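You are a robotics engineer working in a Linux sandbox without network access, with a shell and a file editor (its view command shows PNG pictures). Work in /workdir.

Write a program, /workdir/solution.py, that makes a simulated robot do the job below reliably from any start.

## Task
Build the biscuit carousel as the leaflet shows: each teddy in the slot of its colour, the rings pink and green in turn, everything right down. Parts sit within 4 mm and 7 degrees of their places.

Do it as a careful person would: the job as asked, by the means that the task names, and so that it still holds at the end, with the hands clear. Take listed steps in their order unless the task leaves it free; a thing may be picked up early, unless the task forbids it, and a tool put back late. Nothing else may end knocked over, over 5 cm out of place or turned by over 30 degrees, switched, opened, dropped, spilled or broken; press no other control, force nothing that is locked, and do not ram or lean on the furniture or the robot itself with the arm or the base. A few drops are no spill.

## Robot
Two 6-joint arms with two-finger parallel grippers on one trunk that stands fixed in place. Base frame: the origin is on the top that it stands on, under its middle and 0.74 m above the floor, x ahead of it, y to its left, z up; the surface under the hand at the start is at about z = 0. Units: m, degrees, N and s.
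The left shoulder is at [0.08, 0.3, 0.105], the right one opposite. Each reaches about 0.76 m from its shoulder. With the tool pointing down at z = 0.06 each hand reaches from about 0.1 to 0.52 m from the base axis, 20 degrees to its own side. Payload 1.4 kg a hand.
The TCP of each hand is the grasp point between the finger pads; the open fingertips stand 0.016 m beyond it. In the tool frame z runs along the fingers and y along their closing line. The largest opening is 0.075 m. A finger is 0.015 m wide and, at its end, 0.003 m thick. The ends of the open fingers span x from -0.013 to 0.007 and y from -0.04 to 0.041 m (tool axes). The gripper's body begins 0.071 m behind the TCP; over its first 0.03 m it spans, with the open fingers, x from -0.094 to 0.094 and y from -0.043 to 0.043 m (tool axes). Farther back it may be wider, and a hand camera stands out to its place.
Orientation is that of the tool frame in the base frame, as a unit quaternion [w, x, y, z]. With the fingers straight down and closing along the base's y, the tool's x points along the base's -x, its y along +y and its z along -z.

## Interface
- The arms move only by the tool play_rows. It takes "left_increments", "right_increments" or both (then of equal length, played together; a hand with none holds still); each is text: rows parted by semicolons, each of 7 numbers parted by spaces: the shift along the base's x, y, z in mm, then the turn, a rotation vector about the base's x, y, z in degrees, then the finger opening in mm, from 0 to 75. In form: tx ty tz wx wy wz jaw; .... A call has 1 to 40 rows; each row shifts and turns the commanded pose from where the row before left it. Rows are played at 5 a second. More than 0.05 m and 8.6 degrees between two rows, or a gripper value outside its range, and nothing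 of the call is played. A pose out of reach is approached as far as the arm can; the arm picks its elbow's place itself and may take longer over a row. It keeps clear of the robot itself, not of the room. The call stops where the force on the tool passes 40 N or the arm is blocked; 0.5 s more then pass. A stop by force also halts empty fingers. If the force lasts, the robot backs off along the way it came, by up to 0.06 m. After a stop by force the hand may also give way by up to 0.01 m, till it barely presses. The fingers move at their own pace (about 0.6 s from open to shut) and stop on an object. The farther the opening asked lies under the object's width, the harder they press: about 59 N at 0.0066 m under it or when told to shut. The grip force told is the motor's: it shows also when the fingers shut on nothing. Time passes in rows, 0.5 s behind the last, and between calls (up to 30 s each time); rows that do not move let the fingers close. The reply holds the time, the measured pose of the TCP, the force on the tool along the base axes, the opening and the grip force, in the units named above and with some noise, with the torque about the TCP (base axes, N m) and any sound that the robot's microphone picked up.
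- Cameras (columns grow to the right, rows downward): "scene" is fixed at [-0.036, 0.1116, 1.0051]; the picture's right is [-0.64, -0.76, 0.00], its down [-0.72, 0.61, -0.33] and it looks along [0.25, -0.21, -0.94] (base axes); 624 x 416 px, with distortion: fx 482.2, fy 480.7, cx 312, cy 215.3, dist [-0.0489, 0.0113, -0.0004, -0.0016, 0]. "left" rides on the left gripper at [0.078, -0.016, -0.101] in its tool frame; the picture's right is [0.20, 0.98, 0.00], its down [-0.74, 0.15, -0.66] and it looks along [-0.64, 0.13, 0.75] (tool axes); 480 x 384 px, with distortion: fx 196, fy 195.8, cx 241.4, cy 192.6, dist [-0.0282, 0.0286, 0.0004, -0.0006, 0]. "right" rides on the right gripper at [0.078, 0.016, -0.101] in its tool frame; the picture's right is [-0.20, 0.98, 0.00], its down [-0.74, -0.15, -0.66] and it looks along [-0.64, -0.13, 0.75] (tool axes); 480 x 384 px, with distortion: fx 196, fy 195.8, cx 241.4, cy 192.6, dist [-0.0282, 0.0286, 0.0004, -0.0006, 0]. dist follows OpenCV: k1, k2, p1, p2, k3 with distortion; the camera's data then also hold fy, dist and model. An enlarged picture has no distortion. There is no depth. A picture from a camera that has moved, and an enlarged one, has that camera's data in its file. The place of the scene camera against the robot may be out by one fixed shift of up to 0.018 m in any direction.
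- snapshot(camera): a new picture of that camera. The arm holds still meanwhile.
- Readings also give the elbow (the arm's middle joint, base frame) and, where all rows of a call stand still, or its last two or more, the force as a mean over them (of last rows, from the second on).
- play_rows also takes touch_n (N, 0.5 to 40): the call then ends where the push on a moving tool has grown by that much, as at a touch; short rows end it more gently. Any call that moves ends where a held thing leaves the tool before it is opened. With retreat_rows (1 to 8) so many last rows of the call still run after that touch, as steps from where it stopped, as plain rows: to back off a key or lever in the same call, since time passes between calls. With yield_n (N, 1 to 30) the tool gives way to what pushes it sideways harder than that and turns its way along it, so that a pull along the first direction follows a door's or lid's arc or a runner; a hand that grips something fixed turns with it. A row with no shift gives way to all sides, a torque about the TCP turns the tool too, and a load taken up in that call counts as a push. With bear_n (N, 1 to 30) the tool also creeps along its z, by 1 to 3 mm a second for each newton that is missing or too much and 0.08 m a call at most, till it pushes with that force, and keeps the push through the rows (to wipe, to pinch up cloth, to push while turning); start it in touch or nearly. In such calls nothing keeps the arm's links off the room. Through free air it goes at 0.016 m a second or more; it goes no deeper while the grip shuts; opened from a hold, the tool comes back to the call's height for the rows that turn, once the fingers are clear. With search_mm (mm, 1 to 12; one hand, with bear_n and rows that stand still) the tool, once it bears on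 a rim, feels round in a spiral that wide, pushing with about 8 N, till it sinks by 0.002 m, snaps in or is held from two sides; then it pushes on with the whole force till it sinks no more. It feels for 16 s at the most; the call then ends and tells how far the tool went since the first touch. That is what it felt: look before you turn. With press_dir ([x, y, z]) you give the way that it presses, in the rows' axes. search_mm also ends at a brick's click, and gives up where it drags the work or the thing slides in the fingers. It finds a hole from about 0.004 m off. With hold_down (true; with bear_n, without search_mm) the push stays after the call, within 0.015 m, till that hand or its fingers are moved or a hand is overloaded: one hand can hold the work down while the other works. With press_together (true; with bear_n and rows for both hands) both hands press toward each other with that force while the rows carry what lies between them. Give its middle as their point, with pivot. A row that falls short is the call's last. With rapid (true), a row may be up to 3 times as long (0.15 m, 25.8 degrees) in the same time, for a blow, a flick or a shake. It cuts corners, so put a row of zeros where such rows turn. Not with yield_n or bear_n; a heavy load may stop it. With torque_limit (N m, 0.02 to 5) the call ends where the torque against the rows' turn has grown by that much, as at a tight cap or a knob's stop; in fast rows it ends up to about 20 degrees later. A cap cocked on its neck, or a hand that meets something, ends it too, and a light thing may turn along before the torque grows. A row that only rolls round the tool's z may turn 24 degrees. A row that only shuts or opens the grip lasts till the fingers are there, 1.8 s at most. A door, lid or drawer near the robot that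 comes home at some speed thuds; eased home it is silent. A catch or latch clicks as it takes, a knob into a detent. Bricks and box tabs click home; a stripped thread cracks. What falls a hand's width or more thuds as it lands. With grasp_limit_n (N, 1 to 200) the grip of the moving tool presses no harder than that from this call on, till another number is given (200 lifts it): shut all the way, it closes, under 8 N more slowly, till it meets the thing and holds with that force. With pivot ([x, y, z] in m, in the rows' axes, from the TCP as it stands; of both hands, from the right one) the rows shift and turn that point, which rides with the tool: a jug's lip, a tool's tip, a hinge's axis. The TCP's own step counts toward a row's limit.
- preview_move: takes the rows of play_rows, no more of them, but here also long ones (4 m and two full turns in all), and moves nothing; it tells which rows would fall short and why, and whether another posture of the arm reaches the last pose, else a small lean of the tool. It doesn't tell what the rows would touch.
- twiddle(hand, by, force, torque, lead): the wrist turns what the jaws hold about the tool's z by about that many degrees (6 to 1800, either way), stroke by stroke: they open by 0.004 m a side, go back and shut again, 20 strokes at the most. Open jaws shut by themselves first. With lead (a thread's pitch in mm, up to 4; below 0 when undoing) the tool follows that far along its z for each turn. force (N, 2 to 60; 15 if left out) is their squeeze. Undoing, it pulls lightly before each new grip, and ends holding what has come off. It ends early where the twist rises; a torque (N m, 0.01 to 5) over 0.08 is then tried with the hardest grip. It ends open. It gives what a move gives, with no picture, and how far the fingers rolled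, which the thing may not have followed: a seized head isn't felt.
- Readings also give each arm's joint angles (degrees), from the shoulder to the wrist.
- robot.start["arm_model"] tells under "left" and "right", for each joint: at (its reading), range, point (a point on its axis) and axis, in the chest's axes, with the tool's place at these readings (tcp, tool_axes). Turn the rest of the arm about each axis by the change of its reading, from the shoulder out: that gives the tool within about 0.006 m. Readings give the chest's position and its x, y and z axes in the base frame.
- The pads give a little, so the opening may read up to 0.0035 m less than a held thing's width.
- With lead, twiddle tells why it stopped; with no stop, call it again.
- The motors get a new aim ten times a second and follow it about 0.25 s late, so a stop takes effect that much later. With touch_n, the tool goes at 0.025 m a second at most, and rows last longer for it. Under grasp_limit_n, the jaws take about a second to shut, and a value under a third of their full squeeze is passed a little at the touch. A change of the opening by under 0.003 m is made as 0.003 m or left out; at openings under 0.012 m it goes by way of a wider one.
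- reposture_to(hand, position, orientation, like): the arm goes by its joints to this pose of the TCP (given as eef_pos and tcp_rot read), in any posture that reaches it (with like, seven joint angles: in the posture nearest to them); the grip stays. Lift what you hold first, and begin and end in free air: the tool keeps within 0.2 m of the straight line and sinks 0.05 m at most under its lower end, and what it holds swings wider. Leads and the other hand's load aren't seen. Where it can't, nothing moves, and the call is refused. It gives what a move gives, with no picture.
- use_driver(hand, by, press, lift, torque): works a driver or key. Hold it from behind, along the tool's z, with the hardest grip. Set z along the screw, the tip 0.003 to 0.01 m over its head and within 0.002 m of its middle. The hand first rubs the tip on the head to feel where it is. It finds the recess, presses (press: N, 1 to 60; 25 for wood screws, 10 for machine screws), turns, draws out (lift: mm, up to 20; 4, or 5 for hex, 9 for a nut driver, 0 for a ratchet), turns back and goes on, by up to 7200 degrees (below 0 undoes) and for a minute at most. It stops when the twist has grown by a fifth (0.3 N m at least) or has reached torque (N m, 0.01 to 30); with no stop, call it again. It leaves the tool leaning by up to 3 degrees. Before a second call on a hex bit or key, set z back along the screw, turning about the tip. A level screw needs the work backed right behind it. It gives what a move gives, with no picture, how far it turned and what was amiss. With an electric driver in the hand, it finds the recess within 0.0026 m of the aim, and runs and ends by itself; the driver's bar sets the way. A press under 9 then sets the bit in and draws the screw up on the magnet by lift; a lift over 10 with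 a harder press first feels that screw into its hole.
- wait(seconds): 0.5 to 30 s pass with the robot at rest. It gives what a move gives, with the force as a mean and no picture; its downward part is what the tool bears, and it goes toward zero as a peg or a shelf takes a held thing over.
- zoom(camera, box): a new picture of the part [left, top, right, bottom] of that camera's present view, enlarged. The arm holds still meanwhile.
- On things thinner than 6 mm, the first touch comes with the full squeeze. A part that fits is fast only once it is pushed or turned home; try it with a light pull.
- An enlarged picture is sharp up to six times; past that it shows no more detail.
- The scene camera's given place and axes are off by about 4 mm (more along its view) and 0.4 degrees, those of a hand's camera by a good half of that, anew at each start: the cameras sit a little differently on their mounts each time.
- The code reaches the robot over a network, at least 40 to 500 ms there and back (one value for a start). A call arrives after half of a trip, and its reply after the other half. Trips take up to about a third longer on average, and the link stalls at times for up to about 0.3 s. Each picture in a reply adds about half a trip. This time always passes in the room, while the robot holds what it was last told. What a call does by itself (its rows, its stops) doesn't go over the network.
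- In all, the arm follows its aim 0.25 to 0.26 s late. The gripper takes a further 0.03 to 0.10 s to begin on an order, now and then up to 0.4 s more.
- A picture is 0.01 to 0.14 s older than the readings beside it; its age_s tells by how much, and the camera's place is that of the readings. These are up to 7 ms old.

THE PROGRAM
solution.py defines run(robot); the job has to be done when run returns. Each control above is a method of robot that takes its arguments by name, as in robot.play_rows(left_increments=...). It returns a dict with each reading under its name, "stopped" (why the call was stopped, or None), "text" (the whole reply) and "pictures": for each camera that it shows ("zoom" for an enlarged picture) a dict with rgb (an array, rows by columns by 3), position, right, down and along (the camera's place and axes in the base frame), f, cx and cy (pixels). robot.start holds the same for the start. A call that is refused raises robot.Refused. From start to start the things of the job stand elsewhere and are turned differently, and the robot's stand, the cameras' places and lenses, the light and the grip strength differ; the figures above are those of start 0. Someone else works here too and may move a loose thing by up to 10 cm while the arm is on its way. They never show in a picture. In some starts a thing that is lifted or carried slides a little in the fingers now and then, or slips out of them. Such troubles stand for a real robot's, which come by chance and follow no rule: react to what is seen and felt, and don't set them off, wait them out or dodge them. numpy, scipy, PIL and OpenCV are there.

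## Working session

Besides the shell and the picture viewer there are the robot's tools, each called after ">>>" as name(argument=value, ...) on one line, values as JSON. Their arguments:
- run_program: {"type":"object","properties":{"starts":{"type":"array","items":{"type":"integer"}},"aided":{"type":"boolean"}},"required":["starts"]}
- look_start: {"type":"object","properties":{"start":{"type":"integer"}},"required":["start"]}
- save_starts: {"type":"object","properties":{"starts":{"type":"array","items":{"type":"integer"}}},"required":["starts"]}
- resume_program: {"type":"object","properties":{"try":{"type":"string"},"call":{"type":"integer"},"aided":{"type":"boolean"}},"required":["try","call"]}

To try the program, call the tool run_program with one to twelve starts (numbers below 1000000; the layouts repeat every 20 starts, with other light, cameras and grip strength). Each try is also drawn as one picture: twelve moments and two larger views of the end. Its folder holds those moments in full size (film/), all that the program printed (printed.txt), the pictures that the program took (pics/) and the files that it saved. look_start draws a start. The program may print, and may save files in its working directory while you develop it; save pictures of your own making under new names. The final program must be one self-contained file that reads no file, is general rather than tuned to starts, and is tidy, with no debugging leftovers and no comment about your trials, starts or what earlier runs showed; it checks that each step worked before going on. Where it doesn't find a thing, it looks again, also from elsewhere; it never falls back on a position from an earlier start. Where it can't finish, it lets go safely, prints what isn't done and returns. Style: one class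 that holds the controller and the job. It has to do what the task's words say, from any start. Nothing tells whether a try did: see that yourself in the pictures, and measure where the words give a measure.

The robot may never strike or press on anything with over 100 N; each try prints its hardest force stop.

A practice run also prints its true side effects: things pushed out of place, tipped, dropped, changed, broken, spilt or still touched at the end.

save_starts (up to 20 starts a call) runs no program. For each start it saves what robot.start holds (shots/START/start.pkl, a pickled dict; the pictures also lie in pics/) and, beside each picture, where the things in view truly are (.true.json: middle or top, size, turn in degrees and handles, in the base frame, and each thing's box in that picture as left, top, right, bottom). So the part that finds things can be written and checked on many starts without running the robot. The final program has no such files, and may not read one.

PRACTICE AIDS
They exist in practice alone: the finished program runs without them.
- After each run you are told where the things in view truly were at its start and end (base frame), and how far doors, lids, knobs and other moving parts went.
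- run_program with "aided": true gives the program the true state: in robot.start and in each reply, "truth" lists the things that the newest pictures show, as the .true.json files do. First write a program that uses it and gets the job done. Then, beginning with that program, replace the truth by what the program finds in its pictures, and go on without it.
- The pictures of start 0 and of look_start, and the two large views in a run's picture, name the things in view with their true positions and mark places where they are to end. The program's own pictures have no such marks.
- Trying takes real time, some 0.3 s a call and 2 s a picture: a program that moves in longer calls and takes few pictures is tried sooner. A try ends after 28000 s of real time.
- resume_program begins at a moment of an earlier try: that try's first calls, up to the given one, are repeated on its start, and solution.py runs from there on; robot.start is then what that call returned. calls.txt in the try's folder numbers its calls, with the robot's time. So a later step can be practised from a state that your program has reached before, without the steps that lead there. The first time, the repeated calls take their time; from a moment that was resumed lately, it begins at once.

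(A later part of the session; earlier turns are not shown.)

View /workdir/v/m.png

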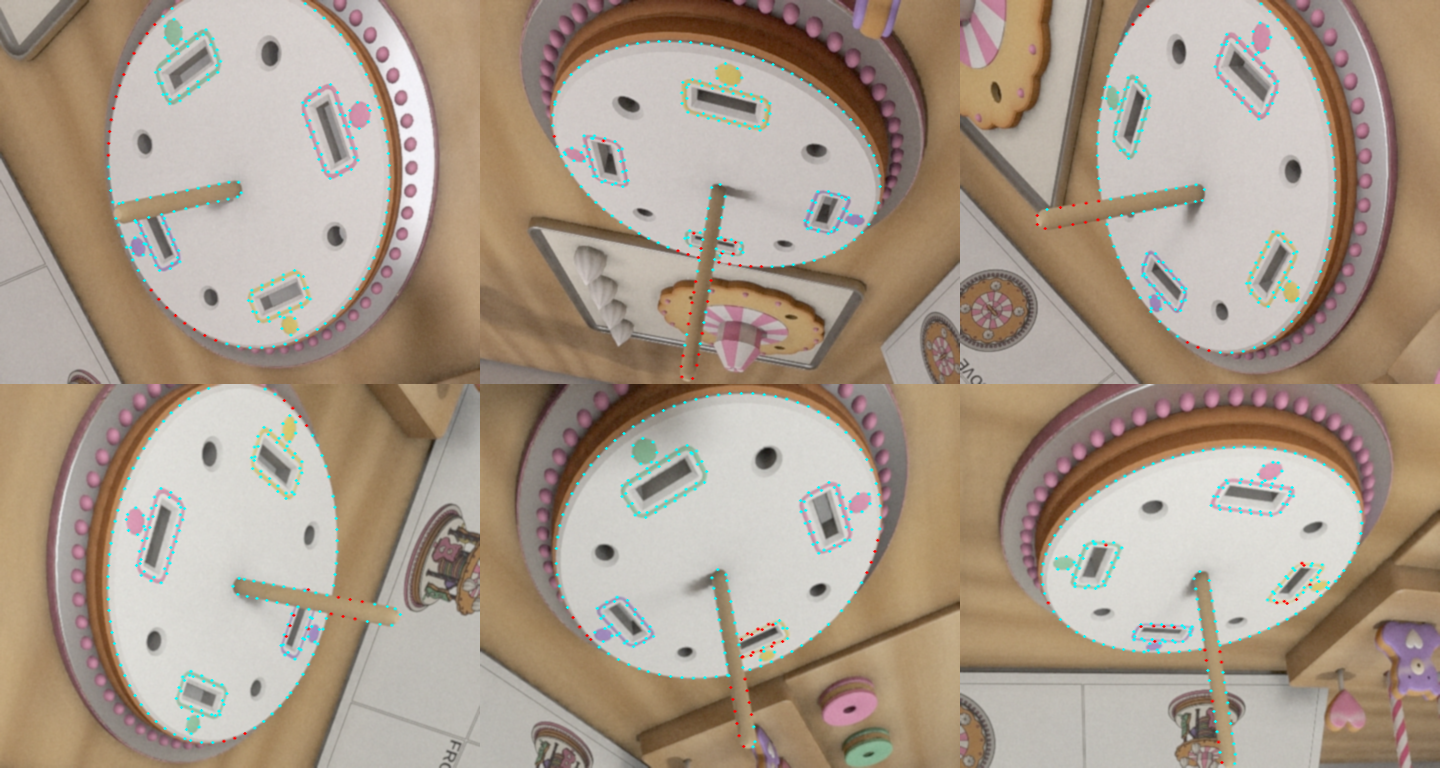

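```bash
cd /workdir && ls && cat build.sh && wc -l src/*.py && cat src/a_geometry.py src/b_shapes.py
```

```text
__pycache__
an1.py
an2.py
an3.py
an4.py
an5.py
an6.py
build.sh
cal_006_start12.pkl
cal_006_start4.pkl
carousel.py
dv.py
harness.py
kin.py
lib.py
meas.py
mont.py
pics
runs
shots
shp.py
solution.py
src
start0
t1.py
t2.py
t3.py
t4.py
t5.py
t6.py
t7.py
t8.py
v
vis.py
#!/bin/sh
cd /workdir && cat src/[a-z]_*.py > carousel.py
   82 src/a_geometry.py
  251 src/b_shapes.py
  235 src/c_vision.py
  136 src/d_arm.py
  298 src/e_job.py
 1002 total
"""Builds the biscuit carousel with a two-armed robot.

Every part is known as a painted mesh and is located by fitting its edges to the hand cameras'
pictures. The arms are calibrated on the carousel's base. One hand carries a part while the other
watches from the side. Lengths are in millimetres, and poses are 4 x 4 matrices in the base frame.
"""
from dataclasses import dataclass, field
from functools import lru_cache
from itertools import product

import cv2
import numpy as np
from numpy.lib.stride_tricks import sliding_window_view
from scipy.optimize import least_squares
from scipy.spatial import ConvexHull
from scipy.spatial.transform import Rotation

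# ---------------------------------------------------------------- poses

X, Y, Z = np.eye(3)


def pose(position=(0, 0, 0), rotation=np.eye(3)):
    result = np.eye(4)
    result[:3, :3], result[:3, 3] = rotation, position
    return result


def shift(x=0, y=0, z=0):
    return pose((x, y, z))


def spin(vector):
    return cv2.Rodrigues(np.array(vector, float))[0]


def turn(axis, degrees):
    return pose(rotation=spin(axis * np.radians(degrees)))


def inverse(frame):
    return pose(-frame[:3, 3] @ frame[:3, :3], frame[:3, :3].T)


def apply(frame, points):
    return np.asarray(points) @ frame[:3, :3].T + frame[:3, 3]


def from_twist(twist):
    return pose(twist[:3], spin(twist[3:]))


def to_twist(frame):
    return np.r_[frame[:3, 3], Rotation.from_matrix(frame[:3, :3]).as_rotvec()]


def spread(x, y, z, about_x, about_y, about_z):
    """Standard deviations of a pose, given in millimetres and degrees."""
    return np.r_[x, y, z, np.radians([about_x, about_y, about_z])]


def length(vectors):
    return np.linalg.norm(vectors, axis=-1)


def unit(vectors):
    return vectors / np.maximum(length(vectors), 1e-9)[..., None]


def angle(a, b):
    return np.degrees(np.arccos(np.clip(unit(a) @ unit(b), -1, 1)))


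def heading(vector):
    return np.degrees(np.arctan2(vector[1], vector[0]))


def pointing(azimuth, tilt):
    """Tool orientation with the fingers tilted from straight down toward an azimuth."""
    return turn(Z, azimuth) @ turn(Y, 180 - tilt)


# ---------------------------------------------------------------- painted meshes

PAINTS = ('plain', 'pink', 'green', 'purple', 'yellow', 'white', 'red', 'pale', 'biscuit')
SLOT_COLOURS = ('purple', 'yellow', 'pink', 'green')
DECK, DOWEL_TOP, SLOT_RADIUS, HOLE_RADIUS = 28, 131, 58, 60
RING_HEIGHT, POLE_LENGTH, ROOF_PLATE, ROOF_HEIGHT = 16, 118, 8, 52
TAB, STICK = 14, 28
UPRIGHT = turn(X, 90)


class Shape:
    """Painted triangles for the cameras, and blocks (centre, half sizes, corner radius) for the planner."""

    def __init__(self, pieces, blocks=()):
        self.triangles = np.concatenate([triangles for triangles, _ in pieces])
        self.paints = np.concatenate([paints for _, paints in pieces])
        self.blocks = np.array(blocks, float).reshape(-1, 7)
        corners = self.triangles.reshape(-1, 3)
        self.centre = (corners.min(0) + corners.max(0)) / 2
        self.radius = length(corners - self.centre).max()
        first, second, third = self.triangles.transpose(1, 0, 2)
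        self.normals = np.cross(second - first, third - first)
        ids = np.unique(corners.round(3) + 0.0, axis=0, return_inverse=True)[1].reshape(-1, 3).tolist()
        owner = {(face[k], face[k - 2]): i for i, face in enumerate(ids) for k in range(3)}
        self.neighbours = np.array([[owner.get((face[k - 2], face[k]), -1) for k in range(3)] for face in ids])

    def surface(self, spacing):
        """Points all over the surface, about a spacing apart."""
        points = []
        for corners in self.triangles:
            cuts = int(length(corners - np.roll(corners, 1, 0)).max() / spacing * 1.5) + 1
            shares = np.array([(i, j, cuts - i - j) for i in range(cuts + 1) for j in range(cuts + 1 - i)])
            points.append(shares @ corners / cuts)
        points = np.concatenate([self.triangles.reshape(-1, 3), *points])
        return points[np.unique(points // spacing, axis=0, return_index=True)[1]]

    def borders(self, eye):
        """Start, end and paint of the edges at which a paint ends, as seen from the eye."""
        facing = np.einsum('ij,ij->i', self.normals, eye - self.triangles[:, 0]) > 0
        shown = np.append(np.where(facing, self.paints, 0), 0)
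        face, k = np.nonzero((shown[:-1, None] > 0) & (shown[self.neighbours] != shown[:-1, None]))
        return self.triangles[face, k], self.triangles[face, k - 2], self.paints[face]


def skin(loops, paint):
    """Surface through counter-clockwise loops; paint is a name or a function of angle and height."""
    ahead = np.roll(loops, -1, axis=1)
    triangles = np.concatenate([np.stack([loops[:-1], ahead[:-1], ahead[1:]], 2),
                                np.stack([loops[:-1], ahead[1:], loops[1:]], 2)]).reshape(-1, 3, 3)
    sides = triangles[:, 1:] - triangles[:, :1]
    triangles = triangles[length(np.cross(sides[:, 0], sides[:, 1])) > 1e-6]
    names = [paint if isinstance(paint, str) else paint(heading(middle), middle[2]) for middle in triangles.mean(1)]
    return triangles, np.array([PAINTS.index(name) for name in names])


def circle(sides):
    angles = np.arange(sides) * 2 * np.pi / sides
    return np.c_[np.cos(angles), np.sin(angles)]


def loft(outline, profile, paint):
    """An outline scaled and raised by each (scale, height) of the profile."""
    return skin(np.array([np.c_[outline * scale, np.full(len(outline), z)] for scale, z in profile]), paint)


def mirrored(half):
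    half = np.array(half, float)
    return np.r_[half, half[-2:0:-1] * (-1, 1)]


def moved(frame, *pieces):
    return [(apply(frame, triangles), paints) for triangles, paints in pieces]


def hull(points):
    points = np.array(points, float)
    solid = ConvexHull(points)
    triangles = points[solid.simplices]
    normals = np.cross(triangles[:, 1] - triangles[:, 0], triangles[:, 2] - triangles[:, 0])
    inward = np.einsum('ij,ij->i', normals, solid.equations[:, :3]) < 0
    triangles[inward] = triangles[inward, ::-1]
    return triangles, np.zeros(len(triangles), int)


def box(*spans):
    return hull(list(product(*spans)))


def drum(radius, low, high):
    return 0, 0, (low + high) / 2, radius, radius, (high - low) / 2, radius


def slab(half_x, half_y, low, high):
    return 0, 0, (low + high) / 2, half_x, half_y, (high - low) / 2, 0


def stripes(count, phase=0):
    return lambda azimuth, _: ('pink', 'white')[int((azimuth - phase) % 360 * count / 360) % 2]


def iced(outline, colour, core, face):
    """A biscuit lying flat, iced on both faces."""
    icing = loft(outline, [(1, core), (0.99, face - 0.7), (0.95, face), (0, face)], colour)
    return [loft(outline, [(0, -core), (1.03, -core), (1.03, core), (0, core)], 'plain'),
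            icing, *moved(turn(Y, 180), icing)]


HEART = mirrored([(0, -17), (3.6, -13.4), (8.4, -8.4), (12.6, -3.6), (15.1, 0.6), (15.8, 4), (15.1, 7.6),
                  (12.6, 11), (8.1, 12.6), (4.2, 11.5), (1.5, 9), (0, 6.7)])
TEDDY = mirrored([(0, 15.1), (4.7, 15.4), (9.2, 16), (13.2, 14.9), (16.7, 15.3), (20.5, 17.3), (23.2, 20.5),
                  (24.3, 24.5), (24, 27.3), (22.2, 29.7), (19.2, 30.7), (16.5, 33), (13.7, 37.5), (13.1, 39.4),
                  (14.7, 42.5), (16.4, 47), (17, 51.5), (16.6, 55), (16.8, 56.3), (18, 58.7), (17.9, 61),
                  (16.5, 62.8), (14.2, 63.5), (12.2, 63.1), (10.7, 61.7), (9.5, 59.9), (5.2, 60.7), (0, 60.9)])


def base_shape(_):
    pieces = [loft(circle(32), [(100, 0), (100, 5), (84, 5), (84, DECK - 2), (0, DECK - 2)], 'plain'),
              loft(circle(64), [(82.5, DECK - 2), (82.5, DECK), (0, DECK)], 'white'),
              loft(circle(12), [(4, DECK), (4, DOWEL_TOP - 4), (2, DOWEL_TOP), (0, DOWEL_TOP)], 'biscuit')]
    corners = np.repeat([(1, 1), (-1, 1), (-1, -1), (1, -1)], 4, 0) * (4.6, 13.6)
    arcs = circle(12)[[(3 * side + k) % 12 for side in range(4) for k in range(4)]]
    frame = np.array([np.c_[corners + radius * arcs + (SLOT_RADIUS, 0), np.zeros(16)] for radius in (4.9, 3.1)])
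    for k, colour in enumerate(SLOT_COLOURS):
        dot = moved(shift(74.1), loft(circle(16), [(5.1, 0), (0, 0)], colour))
        pieces += moved(turn(Z, 90 * k) @ shift(z=DECK + 0.1), skin(frame, colour), *dot)
    return Shape(pieces, [drum(100, 0, 12), drum(84, 0, DECK), drum(4, DECK, DOWEL_TOP)])


def ring_shape(colour):
    profile = [(5, 0), (20.5, 0), (21.5, 1), (21.5, 4.5), (21.5, 11.5), (21.5, 15), (20.5, 16), (5, 16),
               (5, 11.5), (5, 4.5), (5, 0)]
    return Shape([loft(circle(32), profile, lambda _, z: 'plain' if 4.5 < z < 11.5 else colour)],
                 [drum(21.5, 0, RING_HEIGHT)])


def teddy_shape(colour):
    face = (moved(shift(y=-9.3), loft(HEART * (0.456, 0.443), [(1, 5.4), (0, 5.4)], 'white'))
            + moved(shift(y=8.6), loft(circle(16), [(5.6, 5.4), (0, 5.4)], 'white')))
    body = iced(TEDDY - (0, 36), colour, 3, 5) + face + moved(turn(Y, 180), *face)
    return Shape(moved(shift(z=36) @ UPRIGHT, *body) + [box((-12, 12), (-3, 3), (0, 16))],
                 [slab(12, 3, 0, TAB), slab(25, 5, TAB, 32), slab(18.5, 5, 32, 64)])


def pole_shape(_):
    pitch = 38 / 12
    ends = [2.5, POLE_LENGTH - 2.5]
    heights = np.r_[ends[0], POLE_LENGTH / 2 + pitch * np.arange(-17, 18), ends[1]]
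    profile = [(0, 0), (2, 0)] + [(4.55, z) for z in heights] + [(2, POLE_LENGTH), (0, POLE_LENGTH)]

    def helix(azimuth, z):
        return ('red', 'white')[int((azimuth - (z - POLE_LENGTH / 2) * 30 / pitch) % 180 // 90)]

    return Shape([loft(circle(12), profile, helix)], [drum(4.5, 0, POLE_LENGTH)])


def meringue_shape(_):
    profile = [(0, 0), (9.5, 0), (11.2, 3), (11.4, 6), (10.3, 10), (7.9, 15), (4.4, 20.5), (0.6, 26), (0, 26)]
    return Shape([loft(circle(24), profile, 'pale')], [drum(12, 0, 13), drum(8, 13, 26)])


def roof_shape(_):
    angles = np.arange(120) * 2 * np.pi / 120
    scallops = circle(120) * (76 + 4 * abs(np.cos(10 * angles)))[:, None]
    pieces = [loft(scallops, [(0, 0), (1, 0), (1, ROOF_PLATE), (0, ROOF_PLATE)], 'biscuit'),
              loft(circle(48), [(45, ROOF_PLATE), (21.5, 15)], stripes(16)),
              loft(circle(24), [(21.5, 15), (21.5, 32), (7, ROOF_HEIGHT), (4, ROOF_HEIGHT)], stripes(8))]
    bead = loft(circle(8), [(2.2, 0), (2.5, 1.2), (1.8, 2.8), (0, 3.5)], 'pink')
    for k in range(16):
        if k % 4 != 2:
            pieces += moved(turn(Z, 22.5 * k) @ shift(73, 0, ROOF_PLATE), bead)
    return Shape(pieces, [drum(80, 0, ROOF_PLATE), drum(38, 0, 14), drum(21.5, 0, 40), drum(13, 0, ROOF_HEIGHT)])


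def heart_shape(_):
    stick = loft(circle(8), [(0, 0), (2, 0), (2, STICK + 2)], 'white')
    return Shape(moved(shift(z=STICK + 17) @ UPRIGHT, *iced(HEART, 'pink', 2.5, 4)) + [stick],
                 [drum(2, 0, STICK), slab(9, 4, STICK, STICK + 9), slab(16, 4, STICK + 9, STICK + 30)])


@dataclass(frozen=True)
class Kind:
    make_shape: object
    rest_height: float  # of its foot, where it is laid out
    lean: float  # degrees that it may stand off the vertical there
    symmetry: int  # degrees after which it looks the same, 0 if round
    width: float  # between the fingers
    holds: tuple  # heights above its foot at which it may be held


KINDS = {
    'base': Kind(base_shape, 0, 0.2, 360, 0, ()),
    'roof': Kind(roof_shape, 4, 1, 90, 43, (27,)),
    'teddy': Kind(teddy_shape, 10, 2, 180, 10, (42,)),
    'ring': Kind(ring_shape, 8, 12, 0, 43, (9.5,)),
    'pole': Kind(pole_shape, 8, 3, 180, 9, (92, 76)),
    'heart': Kind(heart_shape, 10, 3, 180, 8, (STICK + 15,)),
    'meringue': Kind(meringue_shape, 4, 1, 0, 24, (9,)),
}


@lru_cache(None)
def shape_of(kind, colour):
    return KINDS[kind].make_shape(colour)


@dataclass(eq=False)
class Thing:
    kind: str
    colour: str
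    pose: np.ndarray
    shape: Shape = None

    def __post_init__(self):
        self.shape = self.shape or shape_of(self.kind, self.colour)

    def __str__(self):
        return f'{self.colour} {self.kind}'

    @property
    def centre(self):
        return apply(self.pose, self.shape.centre)

    @property
    def foot(self):
        return self.pose[:3, 3]


def fixture(frame, block):
    """A plain block that stands in the way."""
    centre, half = np.array(block[:3]), np.array(block[3:6])
    return Thing('fixture', 'plain', frame, Shape([box(*zip(centre - half, centre + half))], [block]))


class Obstacles:
    def __init__(self, things):
        frames = np.array([thing.pose @ pose(block[:3]) for thing in things for block in thing.shape.blocks])
        blocks = np.concatenate([thing.shape.blocks for thing in things])
        self.axes, self.centres = frames[:, :3, :3].astype(np.float32), frames[:, None, :3, 3].astype(np.float32)
        self.halves, self.corners = blocks[:, None, 3:6].astype(np.float32), blocks[:, 6:].astype(np.float32)

    def distances(self, points):
        """From each point to the nearest block; below zero inside one."""
        beyond = abs((points.astype(np.float32) - self.centres) @ self.axes) - self.halves
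        across = outside(beyond[..., 0] + self.corners, beyond[..., 1] + self.corners) - self.corners
        return outside(across, beyond[..., 2]).min(0)


def outside(a, b):
    return np.sqrt(np.maximum(a, 0) ** 2 + np.maximum(b, 0) ** 2) + np.minimum(np.maximum(a, b), 0)
```

```bash
cd /workdir && cat src/c_vision.py
```

```text
# ---------------------------------------------------------------- vision

def ramp(values, low, high):
    return np.clip((values - low) / (high - low), 0, 1)


class Camera:
    """A pinhole camera at a pose, and the robot's own bodies that may stand in its sight."""

    def __init__(self, frame, focal, middle, size, robot=()):
        self.pose, self.focal, self.middle, self.size = frame, focal, np.array(middle), np.array(size)
        self.robot = list(robot)

    def project(self, points):
        local = apply(inverse(self.pose), points)
        return local[..., :2] / np.maximum(local[..., 2:], 1) * self.focal + self.middle

    def shows(self, pixels, margin=3):
        return ((pixels > margin) & (pixels < self.size - 1 - margin)).all(-1)

    def scale(self, point):
        """Pixels per millimetre at a point."""
        return self.focal / max(apply(inverse(self.pose), point)[2], 1)

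    def first_hits(self, pixels, things):
        """The index of the nearest thing at each pixel (or -1), and its paint there."""
        rays = np.c_[(pixels - self.middle) / self.focal, np.ones(len(pixels))]
        nearest = np.full(len(rays), np.inf)
        owners, paints = np.full(len(rays), -1), np.zeros(len(rays), int)
        for index, thing in enumerate(things):
            frame = inverse(self.pose) @ thing.pose
            near = np.nonzero(length(np.cross(unit(rays), apply(frame, thing.shape.centre))) < thing.shape.radius)[0]
            if not len(near):
                continue
            corners = apply(frame, thing.shape.triangles)
            volumes = np.einsum('ij,ij->i', thing.shape.normals @ frame[:3, :3].T, corners[:, 0])
            faces = np.nonzero((volumes < 0) & (corners[..., 2].max(1) > 1))[0]
            flat = corners[faces, :, :2] / np.maximum(corners[faces, :, 2:], 0.01)
            low, high, u, v = flat.min(1), flat.max(1), rays[near, :1], rays[near, 1:2]
            ray, face = np.nonzero((u >= low[:, 0]) & (u <= high[:, 0]) & (v >= low[:, 1]) & (v <= high[:, 1]))
            ray, face = near[ray], faces[face]
            weights = np.einsum('ij,ikj->ik', rays[ray], np.cross(corners[face], np.roll(corners[face], -1, 1)))
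            inside = (weights <= 0).all(1)
            ray, face = ray[inside], face[inside]
            depths = volumes[face] / weights[inside].sum(1)
            np.minimum.at(nearest, ray, depths)
            won = depths == nearest[ray]
            owners[ray[won]], paints[ray[won]] = index, thing.shape.paints[face[won]]
        return owners, paints

    def edges(self, thing, others=(), count=260):
        """Visible points of a thing where a paint ends: their places on it, outward image normals and paints."""
        starts, ends, paints = thing.shape.borders(apply(inverse(thing.pose), self.pose[:3, 3]))
        runs = self.project(apply(thing.pose, ends)) - self.project(apply(thing.pose, starts))
        travelled = np.r_[0, np.cumsum(np.minimum(length(runs), self.size[0]))]
        spacing = max(travelled[-1] / count, 2.5)
        marks = np.arange(spacing / 2, travelled[-1], spacing)
        edge = np.searchsorted(travelled, marks) - 1
        share = (marks - travelled[edge]) / np.diff(travelled)[edge]
        points = starts[edge] + share[:, None] * (ends - starts)[edge]
        normals, paints = unit(runs[edge, ::-1] * (-1, 1)), paints[edge]
        pixels = self.project(apply(thing.pose, points))
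        scene = [thing] + [other for other in others if other is not thing]
        owners, shown = self.first_hits(np.r_[pixels - 0.8 * normals, pixels + 0.8 * normals], scene)
        inner, outer = shown.reshape(2, -1)
        keep = self.shows(pixels) & (owners[:len(pixels)] == 0) & (inner == paints) & (outer != paints)
        return points[keep], normals[keep], paints[keep]


class View(Camera):
    """An undistorted picture with its camera's pose, and how much each pixel looks like each paint."""

    def __init__(self, picture, frame, robot=()):
        super().__init__(frame, picture['f'], (picture['cx'], picture['cy']), picture['rgb'].shape[1::-1], robot)
        self.colours = cv2.GaussianBlur(picture['rgb'].astype(np.float32), (0, 0), 0.7)
        red, green, blue = np.log(self.colours + 6).transpose(2, 0, 1)
        warm, cool = red - green - 0.04, blue - green + 0.04
        lit = ramp(self.colours.max(2), 40, 65)
        layers = {
            'plain': 0 * lit,
            'pink': np.minimum(ramp(warm + 1.3 * cool, 0.1, 0.5), ramp(warm - cool, 0, 0.12)),
            'green': ramp(-warm, 0.04, 0.3),
            'purple': np.minimum(ramp(cool, 0.06, 0.3), ramp(cool - warm, -0.05, 0.08)),
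            'yellow': np.minimum(ramp(-cool, 0.15, 0.6), ramp(-cool - 2.6 * warm, -0.05, 0.25)),
            'white': 1 - ramp(np.hypot(warm, cool), 0.15, 0.45),
            'red': np.minimum(ramp(warm + cool, 0.2, 0.9), ramp(warm - cool, 0.1, 0.3)),
            'pale': 2 * ramp(cv2.GaussianBlur(cool, (0, 0), 1), -0.3, 0.1) * (1 - ramp(abs(warm), 0.15, 0.3)),
            'biscuit': np.minimum(ramp(-cool, 0.15, 0.55), ramp(warm, 0.03, 0.2)),
        }
        self.layers = [layers[name] * lit for name in PAINTS]
        self.soft_layers = [cv2.GaussianBlur(layer, (0, 0), 1.3) for layer in self.layers]

    def match(self, pixels, normals, paints, reach):
        """How far along each normal the picture's edge lies, and whether there is one."""
        taps = np.arange(-3, 3.1, 0.5)
        kernel = -taps * np.exp(-taps ** 2 / 2)
        kernel /= kernel[kernel > 0].sum()
        steps = np.arange(-2 * round(reach) - 6, 2 * round(reach) + 7) / 2
        probes = pixels[:, None] + steps[:, None] * normals[:, None]
        drop = sliding_window_view(read_layers(self.layers, paints, probes), len(taps), 1) @ kernel
        change = length(sliding_window_view(sample(self.colours, probes), len(taps), 1) @ kernel)
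        steps, rows = steps[6:-6], np.arange(len(pixels))
        best = np.argmax(np.minimum(drop, 0.7 + 0.1 * drop) * (1 - 0.4 * (steps / reach) ** 2), 1)
        peak = np.argmax(change * np.maximum(drop, 0) * (abs(steps - steps[best, None]) <= 2), 1)
        peak = np.clip(peak, 1, len(steps) - 2)
        before, at, after = (change[rows, peak + k] for k in (-1, 0, 1))
        vertex = np.clip((before - after) / np.minimum(2 * (before - 2 * at + after), -1e-6), -1, 1)
        return steps[peak] + vertex / 2, drop[rows, best] > 0.15

    def contrasts(self, thing, offsets):
        """For each shift of a thing, how well its paints end where its edges would be."""
        points, normals, paints = self.edges(thing, count=70)
        if len(points) < 15:
            return np.zeros(len(offsets))
        pixels, across = self.project(apply(thing.pose, points)[:, None] + offsets), 2 * normals[:, None]
        steps = (read_layers(self.soft_layers, paints, pixels - across)
                 - read_layers(self.soft_layers, paints, pixels + across))
        return np.clip(steps, -0.3, 0.6).mean(0)

    def search(self, thing, rest, centre, radius, count):
        """The likeliest poses of a thing that lies like `rest` somewhere within a radius of a centre."""
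        pitch = np.clip(2.5 / self.scale(centre), 1.5, 4)
        steps = np.arange(-radius, radius, pitch)
        cells = np.stack(np.meshgrid(centre[0] + steps, centre[1] + steps, [0.0]), -1).reshape(-1, 3)
        cells = cells[self.shows(self.project(cells + apply(rest, thing.shape.centre)))]
        if not len(cells):
            return []
        paint = PAINTS.index(thing.colour)
        core = thing.shape.triangles[thing.shape.paints == paint].mean(1)
        core = apply(rest, core[np.linspace(0, len(core) - 1, 13).astype(int)] * (0.6, 0.6, 1))
        cells = cells[sample(self.soft_layers[paint], self.project(core[:, None] + cells)).mean(0) > 0.3]
        period = KINDS[thing.kind].symmetry if rest[2, 2] > 0.99 else 360
        large = thing.shape.radius > 70
        hopes = []
        for tile in np.unique(cells // 50, axis=0):
            group = cells[(cells // 50 == tile).all(1)]
            for yaw in range(0, max(period, 1), 360 if thing.kind == 'base' else 12 if large else 30):
                thing.pose = pose(group.mean(0)) @ turn(Z, yaw) @ rest
                scores = self.contrasts(thing, group - group.mean(0))
                hopes += [(scores[k], yaw, group[k]) for k in np.argsort(-scores)[:40] if scores[k] > 0.08]
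        hopes.sort(key=lambda hope: -hope[0])
        around = np.stack(np.meshgrid(*[np.arange(-2, 3) * pitch] * 2, [0.0]), -1).reshape(-1, 3)
        poses = []
        while hopes and len(poses) < count:
            _, _, cell = hopes[0]
            hopes = [hope for hope in hopes if length(hope[2] - cell) > 12]
            tries = []
            for yaw in range(0, max(period, 1), 6 if large else 15):
                thing.pose = pose(cell) @ turn(Z, yaw) @ rest
                scores = self.contrasts(thing, around)
                tries.append((scores.max(), pose(around[scores.argmax()]) @ thing.pose))
            poses.append(max(tries, key=lambda item: item[0])[1])
        return poses


def sample(image, pixels):
    pieces = [cv2.remap(image, piece, None, cv2.INTER_LINEAR, borderMode=cv2.BORDER_REPLICATE)
              for piece in np.array_split(pixels.astype(np.float32), pixels.shape[1] // 30000 + 1, 1)]
    return np.concatenate(pieces, 1)


def read_layers(layers, paints, pixels):
    """Each row of pixels read in the layer of its own paint."""
    values = np.zeros(pixels.shape[:2], np.float32)
    for paint in np.unique(paints):
        values[paints == paint] = sample(layers[paint], pixels[paints == paint])
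    return values


@dataclass
class Freedom:
    """A thing or view that a fit may move: about the axes of a frame, by so many standard deviations."""
    mover: object
    frame: np.ndarray
    spread: np.ndarray


@dataclass
class Fit:
    agreed: dict = field(default_factory=dict)
    expected: dict = field(default_factory=dict)
    information: np.ndarray = None

    def share(self, thing):
        return self.agreed[thing] / max(self.expected[thing], 20)


def fit(views, things, freedoms, others=(), reaches=(5, 2.5, 1.2, 0.8)):
    """Moves the free things and views until the things' edges lie on those in the pictures."""
    origins = [free.mover.pose for free in freedoms]
    prior = np.concatenate([free.spread for free in freedoms]) ** -2.0
    state, result = np.zeros(len(prior)), Fit()
    for reach in reaches:
        groups = []
        for view, thing in product(views, things):
            points, normals, paints = view.edges(thing, [*things, *others, *view.robot])
            scale = view.scale(thing.centre)
            if len(points):
                pixels = view.project(apply(thing.pose, points))
                offsets, found = view.match(pixels, normals, paints, np.clip(reach * scale, 2, 30))
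                groups.append((view, thing, points, normals, np.sum(pixels * normals, 1) + offsets, found, scale))
        for narrowing in (1, 0.7, 0.5, 0.35):
            system, pull = np.diag(prior), -prior * state
            result.agreed, result.expected = dict.fromkeys(things, 0), dict.fromkeys(things, 0)
            for view, thing, points, normals, targets, found, scale in groups:
                world = apply(thing.pose, points)
                errors = targets - np.sum(view.project(world) * normals, 1)
                slopes = edge_slopes(view, thing, world, normals, freedoms)
                noise = np.hypot(0.4, 0.2 * scale)
                weights = found / (1 + (errors / max(reach * scale * narrowing, 1.5 * noise)) ** 2) ** 2
                weights *= min(1, 40 / len(points)) / noise ** 2
                system += slopes.T @ (slopes * weights[:, None])
                pull += slopes.T @ (weights * errors)
                result.agreed[thing] += int(np.sum(found & (abs(errors) < 2.5 * noise)))
                result.expected[thing] += len(points)
            state = state + np.linalg.solve(system, pull)
            for free, origin, twist in zip(freedoms, origins, state.reshape(-1, 6)):
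                free.mover.pose = free.frame @ from_twist(twist) @ inverse(free.frame) @ origin
            result.information = system
    return result


def edge_slopes(view, thing, points, normals, freedoms):
    """Pixels that each edge point moves along its normal per unit of each freedom."""
    local = apply(inverse(view.pose), points)
    depth = local[:, 2:]
    push = np.c_[normals, -np.sum(normals * local[:, :2] / depth, 1)] * view.focal / depth @ view.pose[:3, :3].T
    columns = []
    for free in freedoms:
        sign = (free.mover is thing) - (free.mover is view)
        along = sign * push @ free.frame[:3, :3]
        columns += [along, np.cross(apply(inverse(free.frame), points), along)]
    return np.hstack(columns)
```

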